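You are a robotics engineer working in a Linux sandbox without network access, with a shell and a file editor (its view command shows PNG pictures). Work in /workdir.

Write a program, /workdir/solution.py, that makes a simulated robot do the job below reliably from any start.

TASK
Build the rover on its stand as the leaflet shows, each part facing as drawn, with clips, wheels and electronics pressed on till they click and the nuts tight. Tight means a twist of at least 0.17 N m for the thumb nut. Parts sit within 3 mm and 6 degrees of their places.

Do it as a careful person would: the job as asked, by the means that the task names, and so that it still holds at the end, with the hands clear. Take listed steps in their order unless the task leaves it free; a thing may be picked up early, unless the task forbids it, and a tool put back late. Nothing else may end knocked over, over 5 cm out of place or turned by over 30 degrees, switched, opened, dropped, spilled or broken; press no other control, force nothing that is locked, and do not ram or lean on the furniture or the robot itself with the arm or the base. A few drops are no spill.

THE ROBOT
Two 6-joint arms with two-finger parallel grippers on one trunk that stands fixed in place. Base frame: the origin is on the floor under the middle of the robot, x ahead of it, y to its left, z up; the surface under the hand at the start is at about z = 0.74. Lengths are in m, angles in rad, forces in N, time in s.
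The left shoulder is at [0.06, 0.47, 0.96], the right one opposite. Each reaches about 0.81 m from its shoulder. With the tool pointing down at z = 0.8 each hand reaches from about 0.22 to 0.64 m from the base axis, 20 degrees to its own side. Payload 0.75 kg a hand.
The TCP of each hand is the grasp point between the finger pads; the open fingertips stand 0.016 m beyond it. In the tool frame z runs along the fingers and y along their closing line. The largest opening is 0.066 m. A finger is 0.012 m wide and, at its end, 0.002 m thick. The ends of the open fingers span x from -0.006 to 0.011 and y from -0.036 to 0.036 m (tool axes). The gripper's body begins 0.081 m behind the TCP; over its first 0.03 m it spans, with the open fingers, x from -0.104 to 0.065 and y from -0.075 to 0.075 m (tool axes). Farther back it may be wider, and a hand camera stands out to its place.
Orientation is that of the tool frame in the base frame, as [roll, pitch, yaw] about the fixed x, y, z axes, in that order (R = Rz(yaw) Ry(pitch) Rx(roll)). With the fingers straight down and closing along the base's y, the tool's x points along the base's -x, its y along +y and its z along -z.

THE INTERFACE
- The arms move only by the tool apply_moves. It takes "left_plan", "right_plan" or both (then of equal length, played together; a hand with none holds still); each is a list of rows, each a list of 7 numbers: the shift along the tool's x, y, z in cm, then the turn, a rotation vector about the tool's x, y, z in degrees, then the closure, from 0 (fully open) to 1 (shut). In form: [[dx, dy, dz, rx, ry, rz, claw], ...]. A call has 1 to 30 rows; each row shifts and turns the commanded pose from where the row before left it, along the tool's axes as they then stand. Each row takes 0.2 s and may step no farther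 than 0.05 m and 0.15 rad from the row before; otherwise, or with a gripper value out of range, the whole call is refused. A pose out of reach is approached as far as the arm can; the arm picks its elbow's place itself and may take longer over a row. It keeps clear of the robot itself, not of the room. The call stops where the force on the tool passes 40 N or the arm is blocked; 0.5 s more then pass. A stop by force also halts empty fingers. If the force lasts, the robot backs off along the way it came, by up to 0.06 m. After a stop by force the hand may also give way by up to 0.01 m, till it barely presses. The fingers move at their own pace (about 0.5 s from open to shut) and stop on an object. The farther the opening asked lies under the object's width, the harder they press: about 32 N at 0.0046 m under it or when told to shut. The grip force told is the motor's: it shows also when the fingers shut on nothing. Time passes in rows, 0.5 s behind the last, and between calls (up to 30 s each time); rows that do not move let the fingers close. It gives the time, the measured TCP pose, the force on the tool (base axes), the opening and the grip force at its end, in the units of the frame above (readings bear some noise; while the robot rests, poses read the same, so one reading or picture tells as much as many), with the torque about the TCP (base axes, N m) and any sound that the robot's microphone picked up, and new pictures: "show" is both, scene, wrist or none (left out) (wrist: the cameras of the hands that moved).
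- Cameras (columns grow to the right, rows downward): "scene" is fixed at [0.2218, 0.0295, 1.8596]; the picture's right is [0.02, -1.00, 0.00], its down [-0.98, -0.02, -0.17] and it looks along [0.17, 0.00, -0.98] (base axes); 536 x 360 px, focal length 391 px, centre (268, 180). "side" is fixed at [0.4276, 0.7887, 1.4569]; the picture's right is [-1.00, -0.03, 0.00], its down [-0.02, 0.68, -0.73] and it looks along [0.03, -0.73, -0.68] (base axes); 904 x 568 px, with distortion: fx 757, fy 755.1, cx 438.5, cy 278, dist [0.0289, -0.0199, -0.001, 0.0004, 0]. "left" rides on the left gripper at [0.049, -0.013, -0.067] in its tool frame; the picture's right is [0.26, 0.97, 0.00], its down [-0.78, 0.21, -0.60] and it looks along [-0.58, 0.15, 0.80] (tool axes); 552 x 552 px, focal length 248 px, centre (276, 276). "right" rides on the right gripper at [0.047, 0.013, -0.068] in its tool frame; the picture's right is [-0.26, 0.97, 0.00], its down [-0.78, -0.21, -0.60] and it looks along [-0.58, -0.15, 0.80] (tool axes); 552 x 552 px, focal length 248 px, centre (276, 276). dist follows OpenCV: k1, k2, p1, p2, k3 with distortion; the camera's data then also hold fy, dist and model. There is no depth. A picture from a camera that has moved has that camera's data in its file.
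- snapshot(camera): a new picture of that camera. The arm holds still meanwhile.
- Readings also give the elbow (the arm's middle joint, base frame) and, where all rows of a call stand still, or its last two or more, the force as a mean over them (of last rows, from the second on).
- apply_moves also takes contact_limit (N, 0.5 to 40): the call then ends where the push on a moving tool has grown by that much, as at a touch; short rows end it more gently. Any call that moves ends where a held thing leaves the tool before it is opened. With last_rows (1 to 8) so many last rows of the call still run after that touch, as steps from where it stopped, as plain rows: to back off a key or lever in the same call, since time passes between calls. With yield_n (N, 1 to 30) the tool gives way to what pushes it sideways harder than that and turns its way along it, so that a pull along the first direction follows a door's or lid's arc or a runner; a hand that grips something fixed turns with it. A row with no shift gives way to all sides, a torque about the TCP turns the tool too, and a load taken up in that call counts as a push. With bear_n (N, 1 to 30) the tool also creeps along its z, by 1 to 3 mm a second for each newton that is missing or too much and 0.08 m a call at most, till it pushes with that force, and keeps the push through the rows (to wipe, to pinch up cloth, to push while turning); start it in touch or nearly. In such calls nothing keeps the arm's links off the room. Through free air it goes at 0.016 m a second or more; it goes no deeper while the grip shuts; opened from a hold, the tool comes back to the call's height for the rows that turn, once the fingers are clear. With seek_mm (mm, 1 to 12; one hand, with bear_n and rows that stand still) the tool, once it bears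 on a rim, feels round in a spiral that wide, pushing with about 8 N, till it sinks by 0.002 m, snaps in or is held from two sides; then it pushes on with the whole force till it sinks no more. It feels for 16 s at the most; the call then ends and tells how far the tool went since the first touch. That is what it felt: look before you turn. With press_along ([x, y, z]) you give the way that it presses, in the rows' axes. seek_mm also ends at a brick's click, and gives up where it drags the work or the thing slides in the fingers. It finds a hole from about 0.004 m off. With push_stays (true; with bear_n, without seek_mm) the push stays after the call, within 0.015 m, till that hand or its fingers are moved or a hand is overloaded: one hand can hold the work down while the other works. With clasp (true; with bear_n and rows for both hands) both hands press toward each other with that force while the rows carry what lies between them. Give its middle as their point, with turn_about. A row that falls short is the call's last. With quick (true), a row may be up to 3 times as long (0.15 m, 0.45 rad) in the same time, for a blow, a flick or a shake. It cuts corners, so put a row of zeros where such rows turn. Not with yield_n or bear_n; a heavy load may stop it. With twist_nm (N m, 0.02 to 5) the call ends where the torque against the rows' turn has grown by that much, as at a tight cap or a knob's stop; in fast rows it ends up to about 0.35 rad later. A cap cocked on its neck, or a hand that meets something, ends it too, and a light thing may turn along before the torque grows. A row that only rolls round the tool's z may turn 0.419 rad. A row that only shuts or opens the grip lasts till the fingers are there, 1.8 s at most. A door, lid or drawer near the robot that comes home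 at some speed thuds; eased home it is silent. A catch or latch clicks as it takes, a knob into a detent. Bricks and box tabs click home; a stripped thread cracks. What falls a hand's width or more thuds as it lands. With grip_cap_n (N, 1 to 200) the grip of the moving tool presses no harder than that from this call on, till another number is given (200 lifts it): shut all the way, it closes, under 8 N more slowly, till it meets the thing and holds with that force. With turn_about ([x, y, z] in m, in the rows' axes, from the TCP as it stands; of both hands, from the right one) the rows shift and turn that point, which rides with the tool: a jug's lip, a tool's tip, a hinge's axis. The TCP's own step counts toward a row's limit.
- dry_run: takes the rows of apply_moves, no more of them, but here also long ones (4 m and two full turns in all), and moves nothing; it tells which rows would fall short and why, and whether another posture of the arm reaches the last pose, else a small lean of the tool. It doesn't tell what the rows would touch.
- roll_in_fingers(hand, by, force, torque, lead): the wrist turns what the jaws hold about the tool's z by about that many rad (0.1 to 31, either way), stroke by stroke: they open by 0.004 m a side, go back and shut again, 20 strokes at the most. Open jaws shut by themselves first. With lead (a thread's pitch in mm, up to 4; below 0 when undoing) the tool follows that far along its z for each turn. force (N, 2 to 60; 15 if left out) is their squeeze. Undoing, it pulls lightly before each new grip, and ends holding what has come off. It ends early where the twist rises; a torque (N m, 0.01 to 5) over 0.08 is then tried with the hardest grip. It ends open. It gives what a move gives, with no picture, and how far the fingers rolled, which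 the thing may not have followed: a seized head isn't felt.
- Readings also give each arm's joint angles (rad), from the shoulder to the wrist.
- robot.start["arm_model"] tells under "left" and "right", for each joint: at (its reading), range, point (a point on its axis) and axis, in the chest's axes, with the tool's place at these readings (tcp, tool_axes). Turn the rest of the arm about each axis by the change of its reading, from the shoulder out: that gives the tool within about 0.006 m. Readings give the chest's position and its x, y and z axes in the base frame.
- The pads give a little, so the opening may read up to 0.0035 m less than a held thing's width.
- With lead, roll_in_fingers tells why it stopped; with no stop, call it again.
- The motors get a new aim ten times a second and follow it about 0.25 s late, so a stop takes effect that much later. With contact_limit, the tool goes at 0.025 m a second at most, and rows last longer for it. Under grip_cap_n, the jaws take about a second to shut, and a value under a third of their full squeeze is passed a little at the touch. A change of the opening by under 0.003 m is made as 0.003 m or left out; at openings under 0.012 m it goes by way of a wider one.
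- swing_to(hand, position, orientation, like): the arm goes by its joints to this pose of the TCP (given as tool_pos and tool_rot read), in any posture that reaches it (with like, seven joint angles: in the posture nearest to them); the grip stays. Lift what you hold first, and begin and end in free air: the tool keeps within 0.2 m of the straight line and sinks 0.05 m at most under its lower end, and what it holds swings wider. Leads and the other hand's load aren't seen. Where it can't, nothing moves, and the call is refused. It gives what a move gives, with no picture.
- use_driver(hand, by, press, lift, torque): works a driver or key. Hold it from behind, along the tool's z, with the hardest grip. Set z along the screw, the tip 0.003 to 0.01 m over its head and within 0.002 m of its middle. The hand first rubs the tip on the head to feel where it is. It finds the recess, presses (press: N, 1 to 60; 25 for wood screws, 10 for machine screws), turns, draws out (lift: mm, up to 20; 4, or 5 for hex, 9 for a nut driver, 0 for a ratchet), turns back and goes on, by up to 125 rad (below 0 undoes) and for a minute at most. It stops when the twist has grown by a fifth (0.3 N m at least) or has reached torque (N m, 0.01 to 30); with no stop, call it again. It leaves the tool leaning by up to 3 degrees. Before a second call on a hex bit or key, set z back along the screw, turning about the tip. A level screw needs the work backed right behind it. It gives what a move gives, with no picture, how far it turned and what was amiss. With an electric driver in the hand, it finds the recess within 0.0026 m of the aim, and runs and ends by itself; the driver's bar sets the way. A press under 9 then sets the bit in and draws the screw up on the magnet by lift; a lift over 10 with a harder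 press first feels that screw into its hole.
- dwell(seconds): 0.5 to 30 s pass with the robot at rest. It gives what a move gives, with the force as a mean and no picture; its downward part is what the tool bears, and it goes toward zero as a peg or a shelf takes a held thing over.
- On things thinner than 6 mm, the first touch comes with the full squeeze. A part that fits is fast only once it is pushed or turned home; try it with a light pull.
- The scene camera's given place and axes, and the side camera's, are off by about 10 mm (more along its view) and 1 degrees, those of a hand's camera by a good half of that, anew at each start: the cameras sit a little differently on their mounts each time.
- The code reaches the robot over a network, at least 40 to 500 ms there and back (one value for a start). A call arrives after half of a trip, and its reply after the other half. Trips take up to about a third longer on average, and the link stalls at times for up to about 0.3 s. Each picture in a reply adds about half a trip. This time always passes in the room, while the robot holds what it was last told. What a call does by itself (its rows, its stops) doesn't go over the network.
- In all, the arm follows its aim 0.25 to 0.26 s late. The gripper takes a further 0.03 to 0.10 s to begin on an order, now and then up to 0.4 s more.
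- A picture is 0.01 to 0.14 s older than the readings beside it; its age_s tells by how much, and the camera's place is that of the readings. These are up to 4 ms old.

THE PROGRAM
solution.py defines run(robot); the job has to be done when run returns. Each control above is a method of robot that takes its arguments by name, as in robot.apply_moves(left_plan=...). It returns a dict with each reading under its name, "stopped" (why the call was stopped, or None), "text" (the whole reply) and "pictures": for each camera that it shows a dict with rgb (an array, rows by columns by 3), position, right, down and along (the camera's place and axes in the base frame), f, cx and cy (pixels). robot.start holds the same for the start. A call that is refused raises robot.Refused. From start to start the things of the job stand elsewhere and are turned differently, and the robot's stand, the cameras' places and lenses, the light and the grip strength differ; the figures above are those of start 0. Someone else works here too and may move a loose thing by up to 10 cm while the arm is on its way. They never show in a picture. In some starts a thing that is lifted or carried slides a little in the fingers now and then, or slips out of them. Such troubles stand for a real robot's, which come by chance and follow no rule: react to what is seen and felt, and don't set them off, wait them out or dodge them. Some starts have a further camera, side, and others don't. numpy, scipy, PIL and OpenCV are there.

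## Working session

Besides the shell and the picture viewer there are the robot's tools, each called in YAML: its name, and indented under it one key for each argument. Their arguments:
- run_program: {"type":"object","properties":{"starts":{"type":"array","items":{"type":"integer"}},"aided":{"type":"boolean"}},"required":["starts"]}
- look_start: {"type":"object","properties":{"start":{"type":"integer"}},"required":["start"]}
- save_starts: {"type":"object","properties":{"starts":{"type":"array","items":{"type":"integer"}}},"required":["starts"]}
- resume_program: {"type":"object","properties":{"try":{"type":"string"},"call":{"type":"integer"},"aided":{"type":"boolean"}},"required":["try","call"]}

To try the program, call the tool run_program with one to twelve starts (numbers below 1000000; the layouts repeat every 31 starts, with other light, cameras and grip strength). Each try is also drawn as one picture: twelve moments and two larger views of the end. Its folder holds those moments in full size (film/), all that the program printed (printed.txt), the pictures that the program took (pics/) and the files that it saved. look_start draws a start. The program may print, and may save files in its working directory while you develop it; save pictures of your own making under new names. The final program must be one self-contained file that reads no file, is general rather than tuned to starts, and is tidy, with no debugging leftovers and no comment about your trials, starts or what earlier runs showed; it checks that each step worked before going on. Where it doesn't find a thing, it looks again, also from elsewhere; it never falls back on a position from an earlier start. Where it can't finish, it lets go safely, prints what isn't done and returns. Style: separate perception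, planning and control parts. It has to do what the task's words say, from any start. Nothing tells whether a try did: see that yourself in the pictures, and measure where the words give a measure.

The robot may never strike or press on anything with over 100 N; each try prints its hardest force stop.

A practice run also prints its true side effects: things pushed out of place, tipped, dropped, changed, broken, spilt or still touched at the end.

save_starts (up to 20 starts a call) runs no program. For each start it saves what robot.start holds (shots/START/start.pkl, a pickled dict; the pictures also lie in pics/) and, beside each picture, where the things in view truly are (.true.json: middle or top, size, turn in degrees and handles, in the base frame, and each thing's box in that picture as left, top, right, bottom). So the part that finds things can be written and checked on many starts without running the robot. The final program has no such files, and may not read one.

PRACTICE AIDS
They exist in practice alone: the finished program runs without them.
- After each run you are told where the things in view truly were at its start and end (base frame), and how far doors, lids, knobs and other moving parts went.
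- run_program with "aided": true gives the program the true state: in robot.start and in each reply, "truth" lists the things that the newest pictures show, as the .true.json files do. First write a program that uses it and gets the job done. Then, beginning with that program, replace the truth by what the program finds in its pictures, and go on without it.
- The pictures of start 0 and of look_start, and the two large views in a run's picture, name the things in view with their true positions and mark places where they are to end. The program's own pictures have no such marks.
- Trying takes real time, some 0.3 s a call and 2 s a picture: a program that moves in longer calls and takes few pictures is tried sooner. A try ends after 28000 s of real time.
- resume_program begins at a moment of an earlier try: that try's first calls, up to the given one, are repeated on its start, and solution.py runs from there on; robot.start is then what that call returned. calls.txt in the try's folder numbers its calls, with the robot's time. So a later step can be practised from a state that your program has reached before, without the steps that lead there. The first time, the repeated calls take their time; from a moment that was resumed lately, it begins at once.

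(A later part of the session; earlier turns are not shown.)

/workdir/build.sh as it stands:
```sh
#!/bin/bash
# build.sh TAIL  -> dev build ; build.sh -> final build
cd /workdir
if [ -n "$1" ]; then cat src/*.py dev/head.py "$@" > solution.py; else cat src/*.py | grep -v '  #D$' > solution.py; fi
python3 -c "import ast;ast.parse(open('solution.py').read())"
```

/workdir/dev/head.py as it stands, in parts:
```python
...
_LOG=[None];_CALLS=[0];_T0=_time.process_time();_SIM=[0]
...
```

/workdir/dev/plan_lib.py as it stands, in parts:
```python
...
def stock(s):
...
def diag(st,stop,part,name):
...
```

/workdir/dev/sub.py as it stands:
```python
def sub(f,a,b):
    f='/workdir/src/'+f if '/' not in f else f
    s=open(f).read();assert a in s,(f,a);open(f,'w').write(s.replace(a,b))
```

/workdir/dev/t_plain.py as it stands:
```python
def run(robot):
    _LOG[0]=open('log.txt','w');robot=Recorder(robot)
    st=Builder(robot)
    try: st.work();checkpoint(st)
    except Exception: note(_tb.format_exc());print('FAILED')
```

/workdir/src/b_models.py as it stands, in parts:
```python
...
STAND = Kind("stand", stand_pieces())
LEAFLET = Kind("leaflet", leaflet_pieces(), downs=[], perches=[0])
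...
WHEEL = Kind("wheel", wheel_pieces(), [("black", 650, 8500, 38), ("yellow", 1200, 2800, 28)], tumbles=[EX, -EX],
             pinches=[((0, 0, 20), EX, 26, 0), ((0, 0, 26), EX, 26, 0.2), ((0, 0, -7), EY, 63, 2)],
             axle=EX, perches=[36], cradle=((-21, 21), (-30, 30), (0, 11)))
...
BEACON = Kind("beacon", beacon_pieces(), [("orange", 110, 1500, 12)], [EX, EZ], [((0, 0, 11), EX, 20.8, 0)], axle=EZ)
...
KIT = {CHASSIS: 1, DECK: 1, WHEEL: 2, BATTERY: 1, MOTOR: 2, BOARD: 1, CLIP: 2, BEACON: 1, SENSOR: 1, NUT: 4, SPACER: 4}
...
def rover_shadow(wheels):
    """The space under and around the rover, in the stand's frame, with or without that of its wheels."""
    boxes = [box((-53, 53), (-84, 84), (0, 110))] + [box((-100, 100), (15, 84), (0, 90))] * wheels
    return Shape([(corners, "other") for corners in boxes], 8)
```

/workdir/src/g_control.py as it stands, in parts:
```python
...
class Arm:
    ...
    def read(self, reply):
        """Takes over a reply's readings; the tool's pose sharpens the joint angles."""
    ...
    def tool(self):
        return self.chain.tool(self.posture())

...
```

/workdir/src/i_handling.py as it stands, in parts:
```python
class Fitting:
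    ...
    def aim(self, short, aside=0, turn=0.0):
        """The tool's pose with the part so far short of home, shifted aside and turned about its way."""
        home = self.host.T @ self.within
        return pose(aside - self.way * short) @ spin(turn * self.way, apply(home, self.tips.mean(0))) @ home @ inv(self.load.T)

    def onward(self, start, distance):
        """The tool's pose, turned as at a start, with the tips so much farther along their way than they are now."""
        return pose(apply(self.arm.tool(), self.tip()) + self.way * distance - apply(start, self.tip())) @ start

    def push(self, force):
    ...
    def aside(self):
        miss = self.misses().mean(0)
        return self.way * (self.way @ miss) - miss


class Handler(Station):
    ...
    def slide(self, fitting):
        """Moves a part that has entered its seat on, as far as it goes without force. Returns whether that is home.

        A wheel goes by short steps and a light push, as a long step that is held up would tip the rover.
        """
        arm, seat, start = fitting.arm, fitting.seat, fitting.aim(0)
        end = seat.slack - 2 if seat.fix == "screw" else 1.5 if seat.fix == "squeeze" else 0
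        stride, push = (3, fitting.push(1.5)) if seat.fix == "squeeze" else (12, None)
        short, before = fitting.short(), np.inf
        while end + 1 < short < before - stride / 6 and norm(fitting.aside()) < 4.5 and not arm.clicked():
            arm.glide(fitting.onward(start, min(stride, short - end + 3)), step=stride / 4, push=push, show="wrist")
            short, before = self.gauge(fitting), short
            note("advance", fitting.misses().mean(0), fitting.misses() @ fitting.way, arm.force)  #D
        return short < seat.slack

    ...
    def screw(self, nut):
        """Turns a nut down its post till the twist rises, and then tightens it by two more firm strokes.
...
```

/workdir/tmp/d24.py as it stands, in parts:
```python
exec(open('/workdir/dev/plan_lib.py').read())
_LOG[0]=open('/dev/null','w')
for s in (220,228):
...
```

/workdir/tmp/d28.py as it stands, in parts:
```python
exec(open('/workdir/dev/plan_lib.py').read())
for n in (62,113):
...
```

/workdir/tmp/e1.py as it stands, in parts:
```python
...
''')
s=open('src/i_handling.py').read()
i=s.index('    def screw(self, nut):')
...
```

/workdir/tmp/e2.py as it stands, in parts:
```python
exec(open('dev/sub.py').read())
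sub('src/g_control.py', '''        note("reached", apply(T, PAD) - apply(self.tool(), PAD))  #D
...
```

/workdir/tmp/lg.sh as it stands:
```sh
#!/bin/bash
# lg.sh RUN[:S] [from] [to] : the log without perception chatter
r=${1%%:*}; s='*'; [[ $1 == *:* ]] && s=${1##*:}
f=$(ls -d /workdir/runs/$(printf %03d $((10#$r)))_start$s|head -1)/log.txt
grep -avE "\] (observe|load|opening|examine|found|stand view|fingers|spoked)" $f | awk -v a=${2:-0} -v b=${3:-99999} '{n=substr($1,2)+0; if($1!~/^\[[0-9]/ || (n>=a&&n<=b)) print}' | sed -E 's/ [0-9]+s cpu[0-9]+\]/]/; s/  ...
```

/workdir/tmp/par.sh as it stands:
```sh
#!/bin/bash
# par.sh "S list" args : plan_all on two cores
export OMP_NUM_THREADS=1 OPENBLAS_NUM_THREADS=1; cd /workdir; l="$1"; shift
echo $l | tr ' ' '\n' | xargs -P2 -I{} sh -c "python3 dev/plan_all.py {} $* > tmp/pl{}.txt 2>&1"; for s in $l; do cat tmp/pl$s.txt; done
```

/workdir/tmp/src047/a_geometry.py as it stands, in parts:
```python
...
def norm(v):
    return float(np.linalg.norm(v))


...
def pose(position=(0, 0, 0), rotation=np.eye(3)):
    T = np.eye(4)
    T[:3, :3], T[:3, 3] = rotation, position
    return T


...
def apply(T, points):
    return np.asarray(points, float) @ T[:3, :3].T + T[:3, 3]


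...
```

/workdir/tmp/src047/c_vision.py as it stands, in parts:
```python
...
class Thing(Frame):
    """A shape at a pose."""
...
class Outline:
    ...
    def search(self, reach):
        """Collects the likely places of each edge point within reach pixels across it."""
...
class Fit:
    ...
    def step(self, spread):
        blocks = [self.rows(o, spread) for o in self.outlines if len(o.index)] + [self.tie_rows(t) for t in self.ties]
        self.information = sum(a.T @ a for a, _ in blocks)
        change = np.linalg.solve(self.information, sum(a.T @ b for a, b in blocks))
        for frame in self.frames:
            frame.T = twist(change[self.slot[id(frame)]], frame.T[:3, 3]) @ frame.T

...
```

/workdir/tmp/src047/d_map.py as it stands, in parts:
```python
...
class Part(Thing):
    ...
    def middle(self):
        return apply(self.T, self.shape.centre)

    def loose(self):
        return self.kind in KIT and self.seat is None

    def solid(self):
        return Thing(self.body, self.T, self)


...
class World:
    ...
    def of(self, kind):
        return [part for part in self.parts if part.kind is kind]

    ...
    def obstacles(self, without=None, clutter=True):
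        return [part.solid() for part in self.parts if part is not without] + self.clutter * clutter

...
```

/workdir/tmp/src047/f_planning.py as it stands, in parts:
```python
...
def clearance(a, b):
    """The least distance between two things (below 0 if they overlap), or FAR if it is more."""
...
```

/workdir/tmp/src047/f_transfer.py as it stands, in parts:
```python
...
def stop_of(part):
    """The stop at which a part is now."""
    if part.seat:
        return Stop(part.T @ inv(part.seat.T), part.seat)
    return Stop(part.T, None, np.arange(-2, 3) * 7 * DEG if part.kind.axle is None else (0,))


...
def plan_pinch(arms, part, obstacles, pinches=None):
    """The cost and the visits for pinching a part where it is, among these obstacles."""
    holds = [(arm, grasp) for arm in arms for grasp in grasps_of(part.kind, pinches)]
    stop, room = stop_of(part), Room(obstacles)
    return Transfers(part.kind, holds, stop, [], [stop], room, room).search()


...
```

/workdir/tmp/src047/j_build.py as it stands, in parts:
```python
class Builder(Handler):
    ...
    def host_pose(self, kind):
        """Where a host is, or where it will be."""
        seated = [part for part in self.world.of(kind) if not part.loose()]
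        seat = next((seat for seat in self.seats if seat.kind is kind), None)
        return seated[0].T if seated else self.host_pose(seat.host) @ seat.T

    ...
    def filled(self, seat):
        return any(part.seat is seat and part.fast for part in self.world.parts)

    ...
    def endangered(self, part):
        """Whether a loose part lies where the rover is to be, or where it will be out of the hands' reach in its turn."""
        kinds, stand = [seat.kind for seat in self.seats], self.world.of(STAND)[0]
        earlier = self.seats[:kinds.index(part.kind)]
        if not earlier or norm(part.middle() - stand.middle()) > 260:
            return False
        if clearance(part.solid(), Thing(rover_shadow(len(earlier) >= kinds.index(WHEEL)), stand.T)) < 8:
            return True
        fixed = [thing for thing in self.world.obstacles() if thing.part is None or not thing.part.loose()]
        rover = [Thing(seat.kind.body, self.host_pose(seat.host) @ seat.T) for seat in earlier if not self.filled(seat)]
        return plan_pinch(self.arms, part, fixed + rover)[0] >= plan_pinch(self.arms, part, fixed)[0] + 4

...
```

```bash
cd /workdir && ./build.sh dev/t_plain.py && time tmp/par.sh "$(seq 0 30)" > tmp/par_all.txt; grep -c transfers tmp/par_all.txt; grep -B1 -A3 "FAIL\|trouble\|Error" tmp/par_all.txt | cut -c1-220 | head -60; grep -c FETCH tmp/par_all.txt; grep "transfers" tmp/par_all.txt | awk '{print $1}' | tr '\n' ' '
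```

```text
31
===== 15 stand [421.  52.] missing []
  trouble no beacon could be brought to its seat
  33 transfers 26s: (spacer lw12t20), (clip rw14t0), (clip lw27t20), (sq lw55t10 4.2), (sq rw55t15 4.3), (st r14), (st l26), (st r26), (st l26), (FETCH beacon rw38t10 True), (beacon lw21t6), (sensor rw45t40), (sensor rw4
===== 16 stand [428. 105.] missing []
  30 transfers 15s: (board rw53t30), (spacer lw12t5), (clip lw27t5), (sq lw55t10 4.2), (sq lw55t10 4.2), (st l19), (st l26), (st l26), (st l26), (sensor rw21t10)
1
35 37 37 32 30 31 33 33 33 31 32 35 32 34 33 33 30 37 31 31 34 35 31 33 37 31 35 32 30 34 35 
real	7m58.585s
user	14m22.614s
sys	1m18.316s
```

```bash
cd /workdir && tmp/lg.sh 047:311 505 690 | grep -v "opening\|look \|reached" | cut -c1-190 | head -90
```

```text
[507] pinpoint spacer 0.78 0.5
[512] settle 0.75 [ 0.09 -0.04 0.09 -0.24 0. -0.37] pinch at [ 4.16 -0.2 12.95]
[519] before [ 0.21 -0.76 -63.32] [-0.05 -0.13 -0.09]
[520] probe [-0. 0. -0.] 0.0 [ 0.72 0.21 -54.29] [54.3] [-2.79 6.18 2.31]
[521] advance [ 0.27 1.17 -42.57] [42.58] [ 2.58 -4.63 3.77]
[522] advance [ -0.43 2.12 -32.89] [32.89] [-2.89 5.19 4.48]
[523] advance [ -0.05 1.47 -19.25] [19.25] [-8.27 15.59 2.69]
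[524] advance [-0.69 1.82 -9.92] [9.92] [ 1.88 -2.5 3.64]
[525] advance [-0.89 1.8 -0.46] [0.45] [-4.23 6.79 4.25]
[525] seated [-0.89 1.8 -0.46]
[528] misfit spacer 1 0.66 [ 0.83 -1.61 0.2 0.38 0.16 0. ]
[528] checkpoint 11
[528] plan spacer 3.9 | l w12 [369. 312. 761.] tilt 25 | l w12 [459. -60. 805.] tilt 25 
[531] pinpoint spacer 0.71 0.7
[536] settle 0.71 [-0.13 -0.68 0.17 0.18 0.16 0.19] pinch at [ 3.69 -0.45 12.61]
[537] SLIP [-0.46 -0.34 -2.04 -0.84 -4.77 -0.46] 0.62 0.68 19 24
[543] before [ 0.65 0.18 -64.16] [-0.12 0.04 -0.01]
[544] probe [-0. 0. -0.] 0.0 [ -1.31 2.55 -63.7 ] [63.7] [ 1.82 -4.51 9.03]
[549] before [ 0.17 1.25 -66.45] [-0.03 0.36 0.17]
[550] probe [-0. 0. -0.] 0.0 [ -0.83 3.51 -63.29] [63.3] [ 2.46 -6. 11. ]
[555] before [ 0.5 -1.07 -64.19] [0.08 0.18 0.18]
[556] probe [-0.67 0.61 -0. ] 0.0 [ 2.62 -0.71 -53.14] [53.15] [-2.99 4.73 2.76]
[557] advance [ 2.35 -0.24 -42.68] [42.68] [ 2.1 -3.04 3.91]
[558] advance [ 2.32 -0.33 -31.87] [31.88] [-7.38 11.85 4.91]
[559] SLIP [-0.21 0.06 -1.37 0.14 -5.32 0.13] 0.52 0.69 21 28
[559] advance [ 4.31 -1.6 -20.76] [20.78] [-0.36 0.21 5.19]
[564] before [ 1.26 0.25 -64.76] [-0.05 -0.05 -0.02]
[565] probe [-0.86 -0.27 -0. ] 0.0 [ -0.33 2.71 -60.56] [60.56] [ 3.51 -5.3 7. ]
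[570] before [ 0.85 1.49 -64.72] [0.23 0.07 0.03]
[571] probe [-0.19 -0.88 -0. ] -0.0 [ -0.97 1.92 -58.81] [58.81] [ 1.28 -2.34 3.97]
[572] advance [ -2.54 2.14 -49.95] [49.94] [-3.89 5.95 3. ]
[573] advance [ -3.89 2.07 -41.74] [41.73] [-4.98 7.77 3.07]
[578] before [ -0.74 2.24 -65.04] [0.25 0.13 0.09]
[579] probe [ 0.67 -0.61 0. ] 0.0 [ -0.66 2.2 -59.33] [59.33] [ 2.39 -3.92 3.92]
[580] advance [ -1.81 2.64 -49.7 ] [49.7] [-6.71 12.88 2.7 ]
[581] advance [ -2.96 3.36 -41.73] [41.72] [ 0.34 -0.59 3.24]
[586] before [ 0.14 0.72 -64.25] [ 0.24 -0.19 -0.03]
[587] probe [0.86 0.27 0. ] 0.0 [ -1.37 1.07 -61.18] [61.17] [ 3.76 -5.36 3.99]
[592] before [ -0.55 -0.37 -64.82] [0.07 0.54 0.21]
[593] probe [0.19 0.88 0. ] -0.0 [ -0.65 1.75 -64.46] [64.46] [ 0.39 -1.78 9.31]
[598] before [ 2.14 -0.97 -64.63] [ 0.04 -0.1 0.02]
[599] probe [-1.33 1.21 -0. ] 0.0 [ 0.07 1.81 -64.48] [64.48] [-6.18 9.59 9.18]
[604] before [ 2.05 -0.48 -64.69] [-0.02 -0.13 -0.32]
[605] probe [-1.79 0.2 -0.01] 0.0 [ 0.87 2.83 -64.43] [64.43] [-0.87 0.27 8.13]
[610] before [ 1.44 1.48 -64.69] [ 0.3 0.11 -0.09]
[611] probe [-1.56 -0.89 -0.01] -0.0 [ 1.02 2.81 -64.5 ] [64.51] [-4.76 8.2 8.34]
[616] before [ 0.62 3.43 -64.42] [0.25 0.02 0.02]
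[617] probe [-0.74 -1.64 -0.01] 0.0 [ 0.52 2.58 -58.58] [58.59] [-6.7 11.42 3.18]
[618] advance [ -1.94 1.28 -50.63] [50.63] [ 0.37 -0.04 4.1 ]
[619] advance [ -3.56 0.91 -40.97] [40.96] [-3.98 6.27 3.33]
[620] advance [ -4.55 2.45 -35.85] [35.84] [ 2.98 -4.41 4.74]
[625] before [ 0.09 1.83 -63.92] [ 0.12 -0. -0.02]
[626] probe [ 0.37 -1.76 -0. ] 0.0 [ -0.74 2.43 -58.21] [58.21] [ 0.31 -0.45 3.79]
[627] advance [ -1.97 2.55 -49.12] [49.11] [-2.12 4.02 3.59]
[628] advance [ -3.16 3.04 -39.24] [39.24] [-3.79 6.37 3.91]
[629] advance [ -5.03 5.49 -33.02] [33.01] [ 0.86 -2.24 3.39]
[634] before [ -1.36 2.06 -65.26] [0.1 0.26 0.25]
[635] probe [ 1.33 -1.21 0. ] -0.0 [ -1.87 0.7 -56.99] [56.99] [-3.76 6.89 3.65]
[636] advance [ -3.06 0.72 -47.44] [47.43] [-2.19 3.77 3.83]
[637] advance [ -6.25 -1.07 -38. ] [37.98] [ 3.01 -5.3 4.06]
[642] before [ -1.22 1.02 -64.1 ] [0.16 0.14 0.32]
[643] probe [ 1.79 -0.2 0.01] 0.0 [ -2.12 0.86 -59.28] [59.27] [ 2.78 -4.39 4.74]
[644] advance [ -3.2 0.97 -51.37] [51.36] [ 2.55 -3.09 5.12]
[645] advance [ -6.28 -1.86 -39.1 ] [39.07] [-3.45 6.81 3.22]
[650] before [ -2.36 -1.19 -67.01] [-0.11 0.14 0.03]
[651] probe [1.56 0.89 0.01] 0.0 [ -3.28 -0.36 -58.35] [58.34] [ 1.03 -1.08 3.37]
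[652] advance [ -5.15 -0.49 -48.07] [48.05] [-5.4 9.6 2.46]
[657] before [ 0.08 -1.83 -64.53] [ 0.01 -0.02 0.16]
[658] probe [0.74 1.64 0.01] -0.0 [ -0.96 0.85 -64.49] [64.48] [ 0.53 -0.74 8.45]
[663] before [ 0.46 -1.26 -64.47] [ 0.1 -0.1 -0.07]
[664] probe [-0.37 1.76 0. ] 0.0 [ -0.71 -0. -64.43] [64.43] [-1.77 1.79 7.4 ]
[667] TROUBLE the spacer does not go home in its seat
[668] plan spacer inf
[680] checkpoint 11
[680] plan spacer 3.2 | r w12 [366. 20. 761.] tilt 5 | r w12 [459. -60. 805.] tilt 5 
[683] pinpoint spacer 0.73 1.2
[688] settle 0.53 [ 1.64 0.91 0.24 -0.2 0.09 -0.14] pinch at [ 3.39 -0.06 12.17]
```

```bash
cd /workdir && cat > tmp/d30.py <<'E'
import re,glob,numpy as np,collections
D=collections.defaultdict(list)
for run in sorted(glob.glob('runs/04[37]_start*')):
    kind=None;seq=None
    for l in open(run+'/log.txt',errors='ignore'):
        m=re.search(r'\] plan (.+?) [\d.]+ \|',l)
        if m: kind=m.group(1)
        m=re.search(r'\] probe \[.*?\] \S+ \[(.*?)\]',l)
        if m: seq=[np.array(m.group(1).split(),float)];D[kind].append((run[-3:],seq))
        m=re.search(r'\] advance \[(.*?)\]',l)
        if m and seq: seq.append(np.array(m.group(1).split(),float))
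for k,v in D.items():
    ax=[0,2] if k=='wheel' else [0,1]
    v=[(r,s) for r,s in v if len(s)>1]
    if not v: continue
    d=np.array([np.linalg.norm((s[-1]-s[0])[ax]) for r,s in v]);e=np.array([np.linalg.norm(s[-1][ax]) for r,s in v]);b=np.array([np.linalg.norm(s[0][ax]) for r,s in v])
    print(k,len(v),'steps',np.mean([len(s)-1 for r,s in v]).round(1),'entry',np.percentile(b,[50,90]).round(1),'drift',np.percentile(d,[50,90,100]).round(1),'end',np.percentile(e,[50,90]).round(1),'>4.3:',[r for (r,s),x in zip(v,e) if x>4.3])
E
python3 tmp/d30.py
```

```text
chassis 24 steps 1.0 entry [0.5 0.7] drift [0.4 1.1 1.2] end [0.6 0.9] >4.3: []
battery 22 steps 1.1 entry [0.7 1. ] drift [0.5 1.7 2.5] end [1.  1.5] >4.3: []
motor 41 steps 1.1 entry [0.6 1. ] drift [0.7 1.7 4.6] end [0.9 1.6] >4.3: ['105']
clip 68 steps 2.2 entry [0.9 2.1] drift [1.2 2.9 6.6] end [0.9 3.6] >4.3: ['106', '106', '106', '317', '325']
wheel 46 steps 1.4 entry [1.2 1.9] drift [0.8 1.3 1.7] end [1.1 2.1] >4.3: []
spacer 92 steps 5.4 entry [0.7 1.8] drift [1.5 3.1 5.3] end [1.6 3.7] >4.3: ['106', '311', '311', '311', '311', '311', '311', '311', '311']
upper deck 46 steps 2.2 entry [0.6 1.1] drift [1.  1.5 3. ] end [1.2 1.7] >4.3: []
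thumb nut 80 steps 1.0 entry [0.7 1.3] drift [0.6 1.4 2.5] end [0.8 1.7] >4.3: []
board 19 steps 1.0 entry [0.5 0.8] drift [0.3 0.6 1. ] end [0.7 1. ] >4.3: []
beacon 19 steps 1.0 entry [0.5 1. ] drift [0.6 0.9 1. ] end [0.9 1.5] >4.3: []
sensor 19 steps 1.0 entry [0.7 0.8] drift [0.6 1.1 1.7] end [0.9 1.5] >4.3: []
```

```bash
cd /workdir && cat > tmp/e3.py <<'E'
exec(open('dev/sub.py').read())
sub('src/i_handling.py', '''    def onward(self, start, distance):
        """The tool's pose, turned as at a start, with the tips so much farther along their way than they are now."""
        return pose(apply(self.arm.tool(), self.tip()) + self.way * distance - apply(start, self.tip())) @ start
''', '''    def onward(self, start, distance, entry):
        """The tool's pose, turned as at a start, with the tips so much farther on, and back toward the line where they entered."""
        tip = apply(self.arm.tool(), self.tip()) + self.way * distance + 0.7 * (entry - self.aside())
        return pose(tip - apply(start, self.tip())) @ start
''')
sub('src/i_handling.py', '''        arm, seat, start = fitting.arm, fitting.seat, fitting.aim(0)
''', '''        arm, seat, start, entry = fitting.arm, fitting.seat, fitting.aim(0), fitting.aside()
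''')
sub('src/i_handling.py', '''min(stride, short - end + 3)), step''', '''min(stride, short - end + 3), entry), step''')
E
python3 tmp/e3.py; grep -n "plan spacer inf" -B12 -A8 runs/047_start330/log.txt | grep -v "opening\|look \|reached" | cut -c1-200 | head -50; cat src/f_transfer.py | sed -n 1,264p
```

```text
577-[424 1307s cpu122] advance [ -1.1    1.27 -19.22] [19.22] [-0.94  0.2   4.14]
578-[425 1310s cpu122] load spacer 0.59 [ 0.1  -0.1   0.15 -0.31 -0.35 -0.07] free [ 0.13 -0.31 -0.35 -0.29 -1.3   0.05] 0.65
579-[425 1310s cpu122] observe stand:0.47(-1.7,-0.1,-0.6) space:0.66(-0.0,-0.4,-0.3) *chass:0.58(-0.4,-0.9,-0.4) batte:0.85(-0.9,-2.1,-0.9) motor:0.61(-1.0,0.3,-0.4) motor:0.66(1.2,0.1,0.2) clip:0.43(
580-[425 1310s cpu122] advance [-1.08  1.4  -7.43] [7.43] [ 0.86 -0.54  4.55]
581-[426 1312s cpu123] load spacer 0.54 [ 0.17 -0.12  0.17 -0.25 -0.2  -0.06] free [ 0.15 -0.27 -0.36 -0.41 -1.18 -0.  ] 0.62
582-[426 1312s cpu123] observe stand:0.49(-1.7,0.0,-0.8) space:0.65(-0.0,0.2,0.3) *chass:0.58(-0.4,-0.8,-0.3) batte:0.83(-1.2,-2.5,-1.1) motor:0.54(-0.4,-0.3,-0.8) motor:0.56(1.0,0.0,-0.2) clip:0.56(-
583-[426 1312s cpu123] advance [-1.31  1.5   0.97] [-0.97] [-0.47  0.75  6.19]
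584-[426 1312s cpu123] seated [-1.31  1.5   0.97]
586-[429 1319s cpu123] observe stand:0.54(-0.8,-1.4,-0.4) space:0.71(0.0,-0.4,-1.4) *chass:0.59(-0.4,-0.8,0.2) batte:0.87(-0.3,-2.1,-0.6) motor:0.55(-1.2,-0.5,-1.4) motor:0.70(1.2,0.3,0.4) clip:0.62(0
587-[429 1319s cpu123] misfit spacer 1 0.68 [ 1.25 -0.99  0.12  0.55  0.69  0.  ]
588-[429 1319s cpu123] checkpoint 10
589:[429 1319s cpu143] plan spacer inf
590-[429 1319s cpu143] plan spacer 3.2 | l w12 [573. 385. 761.] tilt 10  | l w12 [354.  10. 805.] tilt 10 
592-[431 1346s cpu143] pinpoint spacer 0.73 0.2
593-[431 1346s cpu143] observe *space:0.69(-0.0,-0.2,-0.3) low [] local [-0.03 -0.02 -0.02 -0.05 -0.22 -0.34]
594-[432 1350s cpu143] observe *space:0.62(-0.2,-0.3,0.9) low [] local [ 0.06 -0.2  -0.14  0.03  0.05 -0.27]
597-[436 1357s cpu143] settle 0.63 [-0.18  0.77  0.12 -0.08 -0.1   0.61] pinch at [ 3.34  0.33 12.95]
--
619-[448 1391s cpu145] advance [  0.44  -0.03 -18.13] [18.13] [ 1.46 -1.72  3.91]
620-[449 1394s cpu145] load spacer 0.5 [-0.01  0.11 -0.   -0.01 -0.07  0.01] free [ 0.23 -0.2  -0.82 -0.66 -0.63 -0.2 ] 0.56
621-[449 1394s cpu145] observe deck :0.47(-0.2,0.7,0.6) board:0.56(-0.7,-0.6,-0.4) *chass:0.69(-0.4,-0.2,-0.1) batte:0.92(0.3,-0.4,-0.5) motor:0.57(-1.7,-1.7,0.8) motor:0.71(0.0,0.1,-2.7) low [('stand
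622-[449 1394s cpu145] advance [ 0.37  0.47 -7.29] [7.29] [ 1.06 -2.46  3.99]
623-[450 1396s cpu145] load spacer 0.64 [ 0.04 -0.04  0.03 -0.01 -0.   -0.  ] free [ 0.78 -0.09  0.18  0.04  1.97  0.04] 0.59
624-[450 1396s cpu145] observe deck :0.47(-0.0,0.6,0.4) board:0.53(-1.0,-1.1,-1.1) *chass:0.67(-0.2,-0.2,-0.1) batte:0.90(0.6,-0.3,-0.5) motor:0.66(0.0,0.1,-2.6) low [('stand', 0.25), ('motor', 0.4)] 
625-[450 1396s cpu145] advance [0.02 0.25 1.83] [-1.83] [-0.98  1.    4.26]
626-[450 1396s cpu145] seated [0.02 0.25 1.83]
628-[453 1403s cpu145] observe deck :0.45(-0.2,0.2,0.0) board:0.59(-0.4,-0.1,-0.1) *chass:0.64(-0.3,0.1,0.0) batte:0.84(0.3,-0.1,-0.5) motor:0.58(-1.1,-1.1,0.1) motor:0.69(-0.8,0.4,0.7) clip:0.57(0.5,
629-[453 1403s cpu145] misfit spacer 1 0.66 [ 0.76 -0.16 -0.23 -0.05  0.71  0.  ]
630-[453 1403s cpu145] checkpoint 11
631:[453 1403s cpu166] plan spacer inf
633-[458 1448s cpu173] TROUBLE no spacer could be brought to its seat
634-[458 1448s cpu175] plan spacer 5.1 | l w12 [528.  39. 761.] tilt 15  | l w12 [354.  86. 805.] tilt 15 
636-[460 1466s cpu175] pinpoint spacer 0.64 1.7
637-[460 1466s cpu175] observe stand:0.43(-1.3,0.3,-0.0) *space:0.57(-1.7,0.0,2.7) thumb:0.74(-0.7,0.3,-0.2) chass:0.59(-0.2,-0.2,-0.4) motor:0.67(-0.1,0.7,0.9) wheel:0.53(-0.5,0.6,0.6) space:0.58(0.1
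638-[461 1469s cpu175] observe *space:0.52(-0.2,-1.4,2.0) chass:0.52(1.4,0.3,-1.4) low [('stand', 0.21), ('motor', 0.16), ('wheel', 0.11), ('space', 0.21), ('space', 0.15)] local [-0.18  0.03 -0.56  0


# ======================================================================================
# Planning: grasps, and chains of transfers that bring a part to its seat
# ======================================================================================

STROKE_STEP = 8 * DEG


class Grasp:
    """One way to pinch a kind of part; T is the tool's pose in the part's frame."""

    def __init__(self, T, width, cost):
        self.T, self.width, self.cost = T, width, cost
        self.opening = min(OPENING, round(width + 11))


@functools.lru_cache(maxsize=None)
def grasps_of(kind, pinches=None):
    grasps, itself = [], Thing(kind.body, np.eye(4))
    for (middle, axis, width, cost), sign, step in itertools.product(pinches or kind.pinches, SIDES, range(72)):
        y, z = sign * np.array(axis), rot(step * 5 * DEG * np.array(axis)) @ turn_onto(EX, np.array(axis)) @ EY
        R = np.c_[np.cross(y, z), y, z]
        grasp = Grasp(pose(middle - R @ PAD, R), width, cost)
        if kind is WHEEL and z[2] > -0.6 or kind.axle is EZ and sign < 0:
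            continue
        if (clearance(Thing(gripper_shape("left", grasp.opening), grasp.T), itself) > 0.6
                and clearance(Thing(gripper_shape("left", round(width)), grasp.T), itself) > -0.8):
            grasps.append(grasp)
    return grasps


class Stop:
    """A pose in which a part is taken up or put down: on the table, or in a seat on a host at a known pose.

    becomes: the stop into which a part sinks when it is let go here.
    """

    def __init__(self, T, seat=None, twists=(0,), becomes=None):
        self.T, self.seat, self.twists, self.becomes = T if seat is None else T @ seat.T, seat, twists, becomes or self
        self.way = -EZ if seat is None else T[:3, :3] @ seat.way
        self.out = -self.way * (25 if seat is None else seat.depth + 5)

    def poses(self, kind):
        """The part's poses that will do here, and their costs. Closing fingers may twist a loose part a little."""
        poses = [spin(angle * EZ, apply(self.T, kind.shape.centre)) @ self.T @ kind.symmetries for angle in self.twists]
        return np.vstack(poses), np.repeat(np.abs(self.twists) * 15, len(kind.symmetries))


def stop_of(part):
    """The stop at which a part is now."""
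    if part.seat:
        return Stop(part.T @ inv(part.seat.T), part.seat)
    return Stop(part.T, None, np.arange(-2, 3) * 7 * DEG if part.kind.axle is None else (0,))


def parking_spots(kind, obstacles, table, shoulders):
    """Roomy places on the table: some that both arms reach, and some that suit each one."""
    cell, corner = 5.0, np.array([150.0, -750.0])
    free = np.zeros((300, 150), np.uint8)

    def paint(points, value):
        cv2.fillConvexPoly(free, cv2.convexHull(np.rint((points[:, :2] - corner) / cell).astype(np.int32)), value)

    paint(table, 1)
    inside = cv2.distanceTransform(free, cv2.DIST_L2, 5) * cell
    free[:] = 1
    for thing in obstacles:
        paint(apply(thing.T, thing.shape.corners), 0)
    room = np.minimum(cv2.distanceTransform(free, cv2.DIST_L2, 5) * cell, np.where(inside > 0, inside + 25, 0))
    spots = np.moveaxis(np.mgrid[:300, :150][::-1], 0, -1) * cell + corner
    reach = np.linalg.norm(spots[..., None, :] - np.array(shoulders)[:, :2], axis=-1)
    least = np.sort(kind.shape.high - kind.shape.low)[1] / 2 + 8
    worth = np.where(room > least, np.minimum(room - kind.shape.radius, 35), -np.inf)
    chosen = []
    for awkward, count in ((reach.max(-1) - 540, 4), (np.abs(reach[..., 0] - 430) - 60, 3), (np.abs(reach[..., 1] - 430) - 60, 3)):
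        score = worth - 0.4 * np.maximum(awkward, 0) - 0.02 * np.abs(spots[..., 1])
        for _ in range(count):
            best = np.unravel_index(score.argmax(), score.shape)
            if np.isfinite(score[best]):
                chosen.append(spots[best])
                score = np.where(np.linalg.norm(spots - spots[best], axis=-1) < 45, -np.inf, score)
    return chosen


def parking_stops(kind, spots, rests):
    stops = []
    for spot, (number, rest) in itertools.product(spots, enumerate(rests)):
        for T in kind.headings(rest, 18):
            stops.append(Stop(placed(T, *spot, 0)))
            if number in kind.leans:
                stops.append(Stop(kind.grounded(stops[-1].T @ spin(kind.leans[number], kind.shape.centre)), becomes=stops[-1]))
    return stops


class Visit:
    """A hand at a stop: with which grasp, in which tool pose, and which loose parts are in its way."""

    def __init__(self, stop, arm, grasp, T, blockers):
        self.stop, self.arm, self.grasp, self.T, self.blockers = stop, arm, grasp, T, blockers

    def space(self, kind):
        """What the hand and the part take up there."""
        return [Thing(gripper_shape(self.arm.hand, self.grasp.opening), self.T), Thing(kind.body, self.stop.T)]


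class Transfers:
    """Searches for the cheapest chain of transfers, testing for collisions only what seems worth it.

    Stops come in the order: start, parking stops, goals. A hold is an arm with a grasp.
    """

    TRANSFER, BLOCKER, UNTESTED = 3.0, 7.0, 0.3

    def __init__(self, kind, holds, start, parking, goals, room, keep_out):
        self.kind, self.holds, self.room, self.keep_out = kind, holds, room, keep_out
        self.stops, self.goals = [start] + parking + goals, len(goals)
        self.becomes = np.array([self.stops.index(stop.becomes) for stop in self.stops])
        self.grips = np.array([grasp.T for _, grasp in holds])
        self.cost = [self.estimate(stop) + self.UNTESTED for stop in self.stops]
        self.edges, self.tested, self.fits = np.array([cost.min(0) for cost in self.cost]), {}, {}
        self.prices = np.array([grasp.cost for _, grasp in holds]) + self.TRANSFER

    def estimate(self, stop):
        """The cost of each symmetry and hold at a stop, as far as reach and the table decide it."""
        poses, extra = stop.poses(self.kind)
        tools = poses[:, None] @ self.grips
        cost = np.full(tools.shape[:2], np.inf, np.float32)
        for arm in {arm for arm, _ in self.holds}:
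            usable = [a is arm and (grasp.cost < CARRY_ONLY or not stop.seat) for a, grasp in self.holds]
            chosen = (tools[..., 2, 2] < -0.4) & (np.abs(tools[..., 2, 1]) < 0.3) & usable
            T = tools[chosen]
            raised = T.copy()
            raised[:, :3, 3] += stop.out + 8 * EZ
            q, above = arm.chain.solve(T), arm.chain.solve(raised)
            lows = [(T[:, 2, :3] @ solid.corners.T).min(1) + T[:, 2, 3] - TABLE_Z for solid in gripper_shape(arm.hand, 21).solids]
            clear = (np.min(lows[:4], axis=0) > 0.7) & (np.min(lows[4:], axis=0) > 6)
            sight = unit(PAD - arm.calibration.mount()[:3, 3])
            own = (arm.chain.strain(q) + arm.chain.strain(above) / 2 + 1.5 * (1 + T[:, 2, 2]) + 10 * T[:, 2, 1] ** 2
                   + (0.2 if stop.seat is None else 0.6) * (1 - (T[:, 2, :3] @ sight) ** 2))
            for failed in arm.failures:
                own = own + 2 * np.exp(-(((T - failed) * [1.7, 1.7, 1.7, 0.025]) ** 2).sum((1, 2)))
            cost[chosen] = np.where(clear & (np.abs(q - above).max(1) < 0.8), own, np.inf)
        return cost + extra[:, None]

    def toll(self, things, least, room):
        """The cost of tight room around things, and the loose parts that touch them. At worst they may graze the stand."""
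        cost, blockers = 0.0, set()
        for thing in things:
            for obstacle, distance in room.within(thing, 8):
                if distance >= least:
                    cost = max(cost, 1.5 * ((8 - distance) / 8) ** 2)
                elif obstacle.part is not None and obstacle.part.loose():
                    blockers.add(obstacle.part)
                elif obstacle.part is not None and obstacle.part.kind is STAND and distance > least - 4.5:
                    cost = max(cost, 6 + least - distance)
                else:
                    return np.inf, set()
        return cost + self.BLOCKER * len(blockers), blockers

    def test(self, number, symmetry, hold):
        stop, (arm, grasp) = self.stops[number], self.holds[hold]
        if number not in self.fits:
            parked = [Thing(self.kind.body, stop.T)] if 0 < number < len(self.stops) - self.goals else []
            self.fits[number] = self.toll(parked, 5, self.room)
            self.cost[number] += self.fits[number][0] + self.toll(parked, 8, self.keep_out)[0]
            self.edges[number] = self.cost[number].min(0)
            return
        T, shape = stop.poses(self.kind)[0][symmetry] @ grasp.T, gripper_shape(arm.hand, grasp.opening)
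        height = height_over_table(Thing(shape, T))
        cost, blockers = np.inf, set()
        if height > 0.7:
            cost, blockers = self.toll([Thing(shape, pose(rise * EZ) @ T) for rise in (0, 18, 45)], 1.0, self.room)
        self.cost[number][symmetry, hold] += cost + 0.3 * max(0.0, 3 - height) - self.UNTESTED
        self.edges[number, hold] = self.cost[number][:, hold].min()
        self.tested[number, symmetry, hold] = Visit(stop, arm, grasp, T, blockers | self.fits[number][1])

    def cheapest(self, in_hand, fewest):
        """The cost and the stop and hold of each visit of the best chain by the costs known so far."""
        reached, rounds, best = np.r_[0, np.full(len(self.stops) - 1, np.inf)], [], (np.inf, [])
        for count in range(1, 5):
            taking = reached[:, None] + self.edges[self.becomes]
            if in_hand and count == 1:
                taking[0] = np.r_[0, np.full(len(self.holds) - 1, np.inf)]
            origin = taking.argmin(0)
            putting = taking.min(0) + self.prices + self.edges
            rounds.append((origin, putting.argmin(1)))
            reached = putting.min(1)
            stop = len(self.stops) - self.goals + reached[-self.goals:].argmin()
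            if count >= fewest and reached[stop] < best[0]:
                best = (reached[stop], [])
                for origins, holds in rounds[::-1]:
                    hold = holds[stop]
                    best[1][:0] = [(self.becomes[origins[hold]], hold), (stop, hold)]
                    stop = origins[hold]
            reached[0] = reached[-self.goals:] = np.inf
            if reached.min() + self.TRANSFER > best[0]:
                break
        return best

    def search(self, in_hand=False, fewest=1):
        """The cost and the visits of the best chain. in_hand: the first hold has the part already."""
        for _ in range(12000):
            cost, chain = self.cheapest(in_hand, fewest)
            keys = [(stop, self.cost[stop][:, hold].argmin(), hold) for stop, hold in chain[in_hand:]]
            open_keys = [key for key in keys if key not in self.tested]
            if not open_keys:
                return cost, [self.tested[key] for key in keys]
            for key in open_keys:
                self.test(*key)
        return np.inf, []


def plan_pinch(arms, part, obstacles, pinches=None):
    """The cost and the visits for pinching a part where it is, among these obstacles."""
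    holds = [(arm, grasp) for arm in arms for grasp in grasps_of(part.kind, pinches)]
    stop, room = stop_of(part), Room(obstacles)
    return Transfers(part.kind, holds, stop, [], [stop], room, room).search()


def plan_fetch(world, arms, part):
    """The visits for catching a part across its middle at any heading, with the fingers clear of it till they shut."""
    spot = Part(SPOT, pose([*part.middle()[:2], max(part.middle()[2], TABLE_Z + 8)]))
    return plan_pinch(arms, spot, world.obstacles(part) + [Thing(part.body, part.T)])[1]


def plan_transfers(world, arms, part, goals, holder=None, aside=False, keep_out=()):
    """The visits that bring a part to one of the goals. holder: the arm that has it; aside: by way of the table."""
    holds = [(arm, grasp) for arm in arms for grasp in grasps_of(part.kind)]
    if holder:
        holds.insert(0, (holder, Grasp(inv(part.T), part.width, 0)))
    obstacles, keep_out = world.obstacles(part), [*world.unsafe(), *keep_out]
    start, rooms = Stop(np.eye(4)) if holder else stop_of(part), (Room(obstacles), Room(keep_out))
    cost, visits = (np.inf, []) if aside else Transfers(part.kind, holds, start, [], goals, *rooms).search(bool(holder))
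    if cost > 2 * Transfers.TRANSFER + 1:
        shoulders = [arm.chain.shoulder for arm in arms]
        spots = parking_spots(part.kind, obstacles + keep_out, world.table, shoulders)
        search = Transfers(part.kind, holds, start, parking_stops(part.kind, spots, part.kind.usual_rests), goals, *rooms)
        cost, visits = search.search(bool(holder), 1 + aside)
        if cost > 3 * Transfers.TRANSFER + 10:
            fixed = [thing for thing in obstacles if thing.part is None or not thing.part.loose()]
            spots += parking_spots(part.kind, fixed + keep_out, world.table, shoulders)[:4]
            rests = part.kind.usual_rests if visits else part.kind.rests
            search = Transfers(part.kind, holds, start, parking_stops(part.kind, spots, rests), goals, *rooms)
            cost, visits = search.search(bool(holder), 1 + aside)
    note("plan", part.kind.name, round(float(cost), 1), *[f"| {v.arm.hand[0]} w{v.grasp.width:.0f} {v.stop.T[:3, 3].round()} tilt {angle_between(v.T[:3, 2], -EZ) / DEG:.0f} {[b.kind.name for b in v.blockers] or ''}" for v in visits])  #D
    return cost, visits


def plan_unloading(world, arm):
    """A tool pose in which a load, however it hangs in the fingers, is just over a free place; or None."""
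    obstacles, tool = world.obstacles(), arm.tool()
    router = Router(arm.chain, arm.bodies(), Room(obstacles))
    spots = parking_spots(arm.held.kind, obstacles + world.unsafe(), world.table, [arm.chain.shoulder] * 2)
    for spot, yaw in itertools.product(spots, (0, 30, -30, 60, -60, 90, -90, 135, -135, 180)):
        T = spin(yaw * DEG * EZ) @ tool
        height = min(height_over_table(Thing(body.shape, T @ body.T)) for body in arm.bodies())
        T = pose([*spot - apply(T @ arm.held.T, arm.held.shape.centre)[:2], 2 - height]) @ T
        q = arm.chain.solve(np.array([T, pose(20 * EZ) @ T]))
        if arm.chain.allows(q).all() and router.margin(q, 1) >= 1:
            return T
    return None
```

```bash
cd /workdir && export OMP_NUM_THREADS=1 OPENBLAS_NUM_THREADS=1 && cat > tmp/d31.py <<'E'
exec(open('/workdir/dev/plan_lib.py').read())
_LOG[0]=open('/dev/null','w')
def rise(self,part):
    kinds, stand = [seat.kind for seat in self.seats], self.world.of(STAND)[0]
    earlier = self.seats[:kinds.index(part.kind)]
    if not earlier or norm(part.middle() - stand.middle()) > 260: return None
    c=clearance(part.solid(), Thing(rover_shadow(len(earlier) >= kinds.index(WHEEL)), stand.T))
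    if c < 8: return None
    fixed = [thing for thing in self.world.obstacles() if thing.part is None or not thing.part.loose()]
    rover = [Thing(seat.kind.body, self.host_pose(seat.host) @ seat.T) for seat in earlier if not self.filled(seat)]
    a,b=plan_pinch(self.arms, part, fixed + rover)[0],plan_pinch(self.arms, part, fixed)[0]
    return round(float(a-b),1),round(float(b),1),round(float(c))
for s in sys.argv[1:]:
    st=stock(s)
    out=[(p.kind.name[-6:],r) for p in st.world.parts if p.loose() and p.kind in KIT for r in [rise(st,p)] if r and r[0]>0.25]
    print(s,out,flush=True)
E
(python3 tmp/d31.py $(seq 0 2 30) > tmp/o1.txt 2>&1 & python3 tmp/d31.py $(seq 1 2 29) > tmp/o2.txt 2>&1; wait); cat tmp/o1.txt tmp/o2.txt | sort -n | tr -d "'" | cut -c1-200; echo $((330%31))
```

```text
0 [(spacer, (inf, 3.3, 21)), (mb nut, (inf, 23.1, 30))]
1 [(spacer, (inf, 4.5, 16))]
2 [(clip, (0.8, 3.1, 18)), (spacer, (0.5, 3.1, 15))]
3 [(spacer, (inf, 3.7, 28))]
4 [(mb nut, (0.5, 3.1, 26))]
5 [(mb nut, (0.7, 3.4, 17))]
6 [(spacer, (1.6, 3.4, 30))]
7 [(clip, (inf, 12.1, 29)), (spacer, (0.5, 3.5, 30)), (mb nut, (inf, 5.7, 30))]
8 [(mb nut, (inf, 5.2, 19))]
9 []
10 [(clip, (0.7, 3.2, 18)), (beacon, (1.1, 4.2, 30))]
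11 [(spacer, (0.3, 3.1, 16)), (mb nut, (0.7, 3.2, 30))]
12 [(motor, (0.3, 3.1, 30)), (mb nut, (0.3, 3.1, 30))]
13 []
14 [(motor, (0.4, 3.1, 30)), (attery, (1.0, 8.4, 14)), (clip, (0.9, 3.1, 20))]
15 [(clip, (1.5, 3.1, 18)), (spacer, (0.5, 3.1, 22))]
16 []
17 [(motor, (0.3, 3.1, 30))]
18 [(sensor, (4.6, 4.1, 23)), (clip, (5.7, 5.0, 10)), (beacon, (0.3, 3.2, 30))]
19 []
20 [(clip, (1.6, 3.5, 20)), (spacer, (2.0, 3.5, 12))]
21 []
22 [(sensor, (2.0, 4.1, 30))]
23 []
24 [(spacer, (4.3, 3.7, 30)), (mb nut, (0.4, 3.1, 9))]
25 []
26 [(sensor, (2.0, 3.1, 8))]
27 [(spacer, (0.5, 3.1, 15)), (mb nut, (2.5, 4.5, 30))]
28 [(sensor, (0.5, 3.2, 12)), (clip, (1.7, 3.1, 17)), (spacer, (2.2, 3.5, 30)), (mb nut, (0.5, 3.1, 17))]
29 [(clip, (inf, 15.4, 16))]
30 [(clip, (inf, 14.1, 30)), (clip, (1.8, 3.1, 13))]
20
```

```bash
cd /workdir && cat > tmp/e4.py <<'E'
exec(open('dev/sub.py').read())
sub('src/j_build.py', 'plan_pinch(self.arms, part, fixed)[0] + 4', 'plan_pinch(self.arms, part, fixed)[0] + 1.4')
sub('src/j_build.py', "or where it will be out of the hands' reach in its turn.", "or where the hands will hardly get at it in its turn.")
E
python3 tmp/e4.py; ./build.sh dev/t_plain.py && time tmp/par.sh "6 15 20 22 26 27 28 30" | cut -c1-250
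```

```text
===== 6 stand [483. 100.] missing []
  34 transfers 20s: (clip lw27t0), (spacer lw12t25), (beacon lw21t6), (clip lw27t5), (sq lw55t10 4.2), (wheel rw26t0), (sq lw55t25 4.6), (st l8), (mb nut rw24t5), (st l18), (st l26), (st l26), (sensor rw45t50), (sensor rw42t41)
===== 15 stand [421.  52.] missing []
  trouble no beacon could be brought to its seat
  33 transfers 30s: (clip lw27t35), (spacer lw12t20), (clip lw27t25), (sq lw55t10 4.2), (sq rw55t15 4.3), (st r14), (st l26), (st r26), (st l26), (FETCH beacon rw38t10 True), (beacon lw21t6), (sensor rw45t40), (sensor rw42t41)
===== 20 stand [426.  48.] missing []
  36 transfers 35s: (r deck rw44t1), (clip lw27t10), (clip lw27t5), (spacer lw12t5), (spacer lw12t15), (motor rw19t0), (clip rw27t35), (clip lw27t0), (sq lw55t10 4.3), (sq rw55t15 4.2), (st r14), (st l24), (st r26), (st l26), (sensor rw45t50), (senso
===== 22 stand [420. -52.] missing []
  30 transfers 19s: (sensor rw45t25), (clip rw27t0), (clip rw27t5), (sq lw55t15 4.2), (sq rw55t10 4.2), (st r26), (st r12), (st r26), (st l26), (sensor rw45t5)
===== 26 stand [ 475. -102.] missing []
  34 transfers 25s: (attery rw38t5), (sensor rw45t35), (clip rw27t0), (spacer rw12t5), (clip rw27t10), (hassis lw58t0), (sq rw55t20 4.3), (wheel lw26t5), (sq rw55t10 4.2), (st r20), (st r10), (st r26), (st r26), (sensor rw42t31)
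===== 27 stand [429. 100.] missing []
  32 transfers 19s: (board lw53t5), (mb nut lw24t30), (clip lw27t35), (clip lw27t5), (sq lw55t10 4.2), (sq lw55t10 4.2), (st l18), (st l26), (st l26), (st l26), (beacon rw21t35), (sensor rw21t5)
===== 28 stand [472.  -2.] missing ['thumb nut']
  32 transfers 26s: (clip lw27t0), (spacer lw12t5), (spacer lw12t30), (clip lw27t0), (clip lw27t5), (sq lw55t15 4.2), (sq rw55t15 4.2), (st r13), (st l9), (st r26), (sensor rw42t10), (sensor rw42t30), (sensor lw42t36)
===== 30 stand [473. 102.] missing ['deck rest']
  35 transfers 19s: (hassis lw58t20), (r deck lw44t55), (motor lw19t10), (clip lw27t45), (clip lw27t0), (spacer lw12t10), (sq lw55t10 4.2), (sq lw55t20 4.3), (st l8), (st l20), (st l26), (st l26), (board rw53t0), (sensor rw45t45), (sensor rw42t41)
real	1m43.097s
user	3m3.330s
sys	0m13.021s
```

```bash
cd /workdir && export OMP_NUM_THREADS=1 OPENBLAS_NUM_THREADS=1 && cat > tmp/d32.py <<'E'
exec(open('/workdir/dev/plan_lib.py').read())
st=stock(15);W=st.world
b=W.of(BEACON)[0];print(b.T.round(2),b.middle())
for p in W.parts:
    if p is not b and norm(p.middle()-b.middle())<260: print(p.kind.name,p.middle().round(),round(clearance(p.solid(),b.solid())))
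print(W.of(LEAFLET)[0].T.round(2))
diag(st,stop_of(b),b,'PICK')
print(plan_pinch(st.arms,b,W.obstacles(b))[0])
E
python3 tmp/d32.py | cut -c1-900; grep -n "^BEACON" -A10 src/b_models.py; grep -h "plan beacon" runs/*_start46/log.txt runs/*_start201/log.txt runs/*_start325/log.txt | cut -c1-200
```

```text
[[   0.18    0.91   -0.36  238.43]
 [  -0.07   -0.36   -0.93 -135.86]
 [  -0.98    0.2    -0.    750.72]
 [   0.      0.      0.      1.  ]] [ 235.17 -144.25  750.71]
deck rest [ 448. -148.  746.] 30
socket block [ 389. -294.  749.] 30
motor [299. -22. 751.] 30
motor [249.  87. 751.] 30
wheel [ 245. -280.  776.] 30
clip [392. -37. 748.] 30
thumb nut [ 440. -261.  746.] 30
thumb nut [ 326. -216.  747.] 30
thumb nut [ 328. -357.  746.] 30
[[  1.     0.02   0.   627.44]
 [ -0.02   1.    -0.   180.86]
 [ -0.     0.     1.   740.  ]
 [  0.     0.     0.     1.  ]]
    PICK [ 238. -136.  751.] up [-1.   0.2 -0. ] lw21t-40:clutt/clutt,motor lw21t-30:clutt lw21t-20:clutt lw21t20:clutt lw21t30:clutt lw21t40:clutt lw21t50:clutt,motor/clutt rw21t-40:clutt,wheel/clutt rw21t-30:clutt rw21t-20:clutt rw21t-10:clutt rw21t0:clutt rw21t10:clutt rw21t20:clutt rw21t40:clutt
inf
230:BEACON = Kind("beacon", beacon_pieces(), [("orange", 110, 1500, 12)], [EX, EZ], [((0, 0, 11), EX, 20.8, 0)], axle=EZ)
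231-SPOT = Kind("spot", [(rod(1, (-1, 1)), "other")], pinches=[((0, 0, 0), EX, width, width / 50) for width in (25, 38, 55)], axle=EZ)
232-
233-WHEEL_AND_MOTOR = tuple(((-11.5, 0, z), (np.cos(slant), 0, -np.sin(slant)), 55, cost)
234-                        for z, slant, cost in ((3, 0, 0), (5, 0, 0.3), (8, 0, 1), (8, 8 * DEG, 1.4)))
235-HOLDERS = [PEG_PLATE, SOCKET_BLOCK, DECK_REST]
236-KIT = {CHASSIS: 1, DECK: 1, WHEEL: 2, BATTERY: 1, MOTOR: 2, BOARD: 1, CLIP: 2, BEACON: 1, SENSOR: 1, NUT: 4, SPACER: 4}
237-
238-
239-class Seat:
240-    """A part's place on the rover.
```

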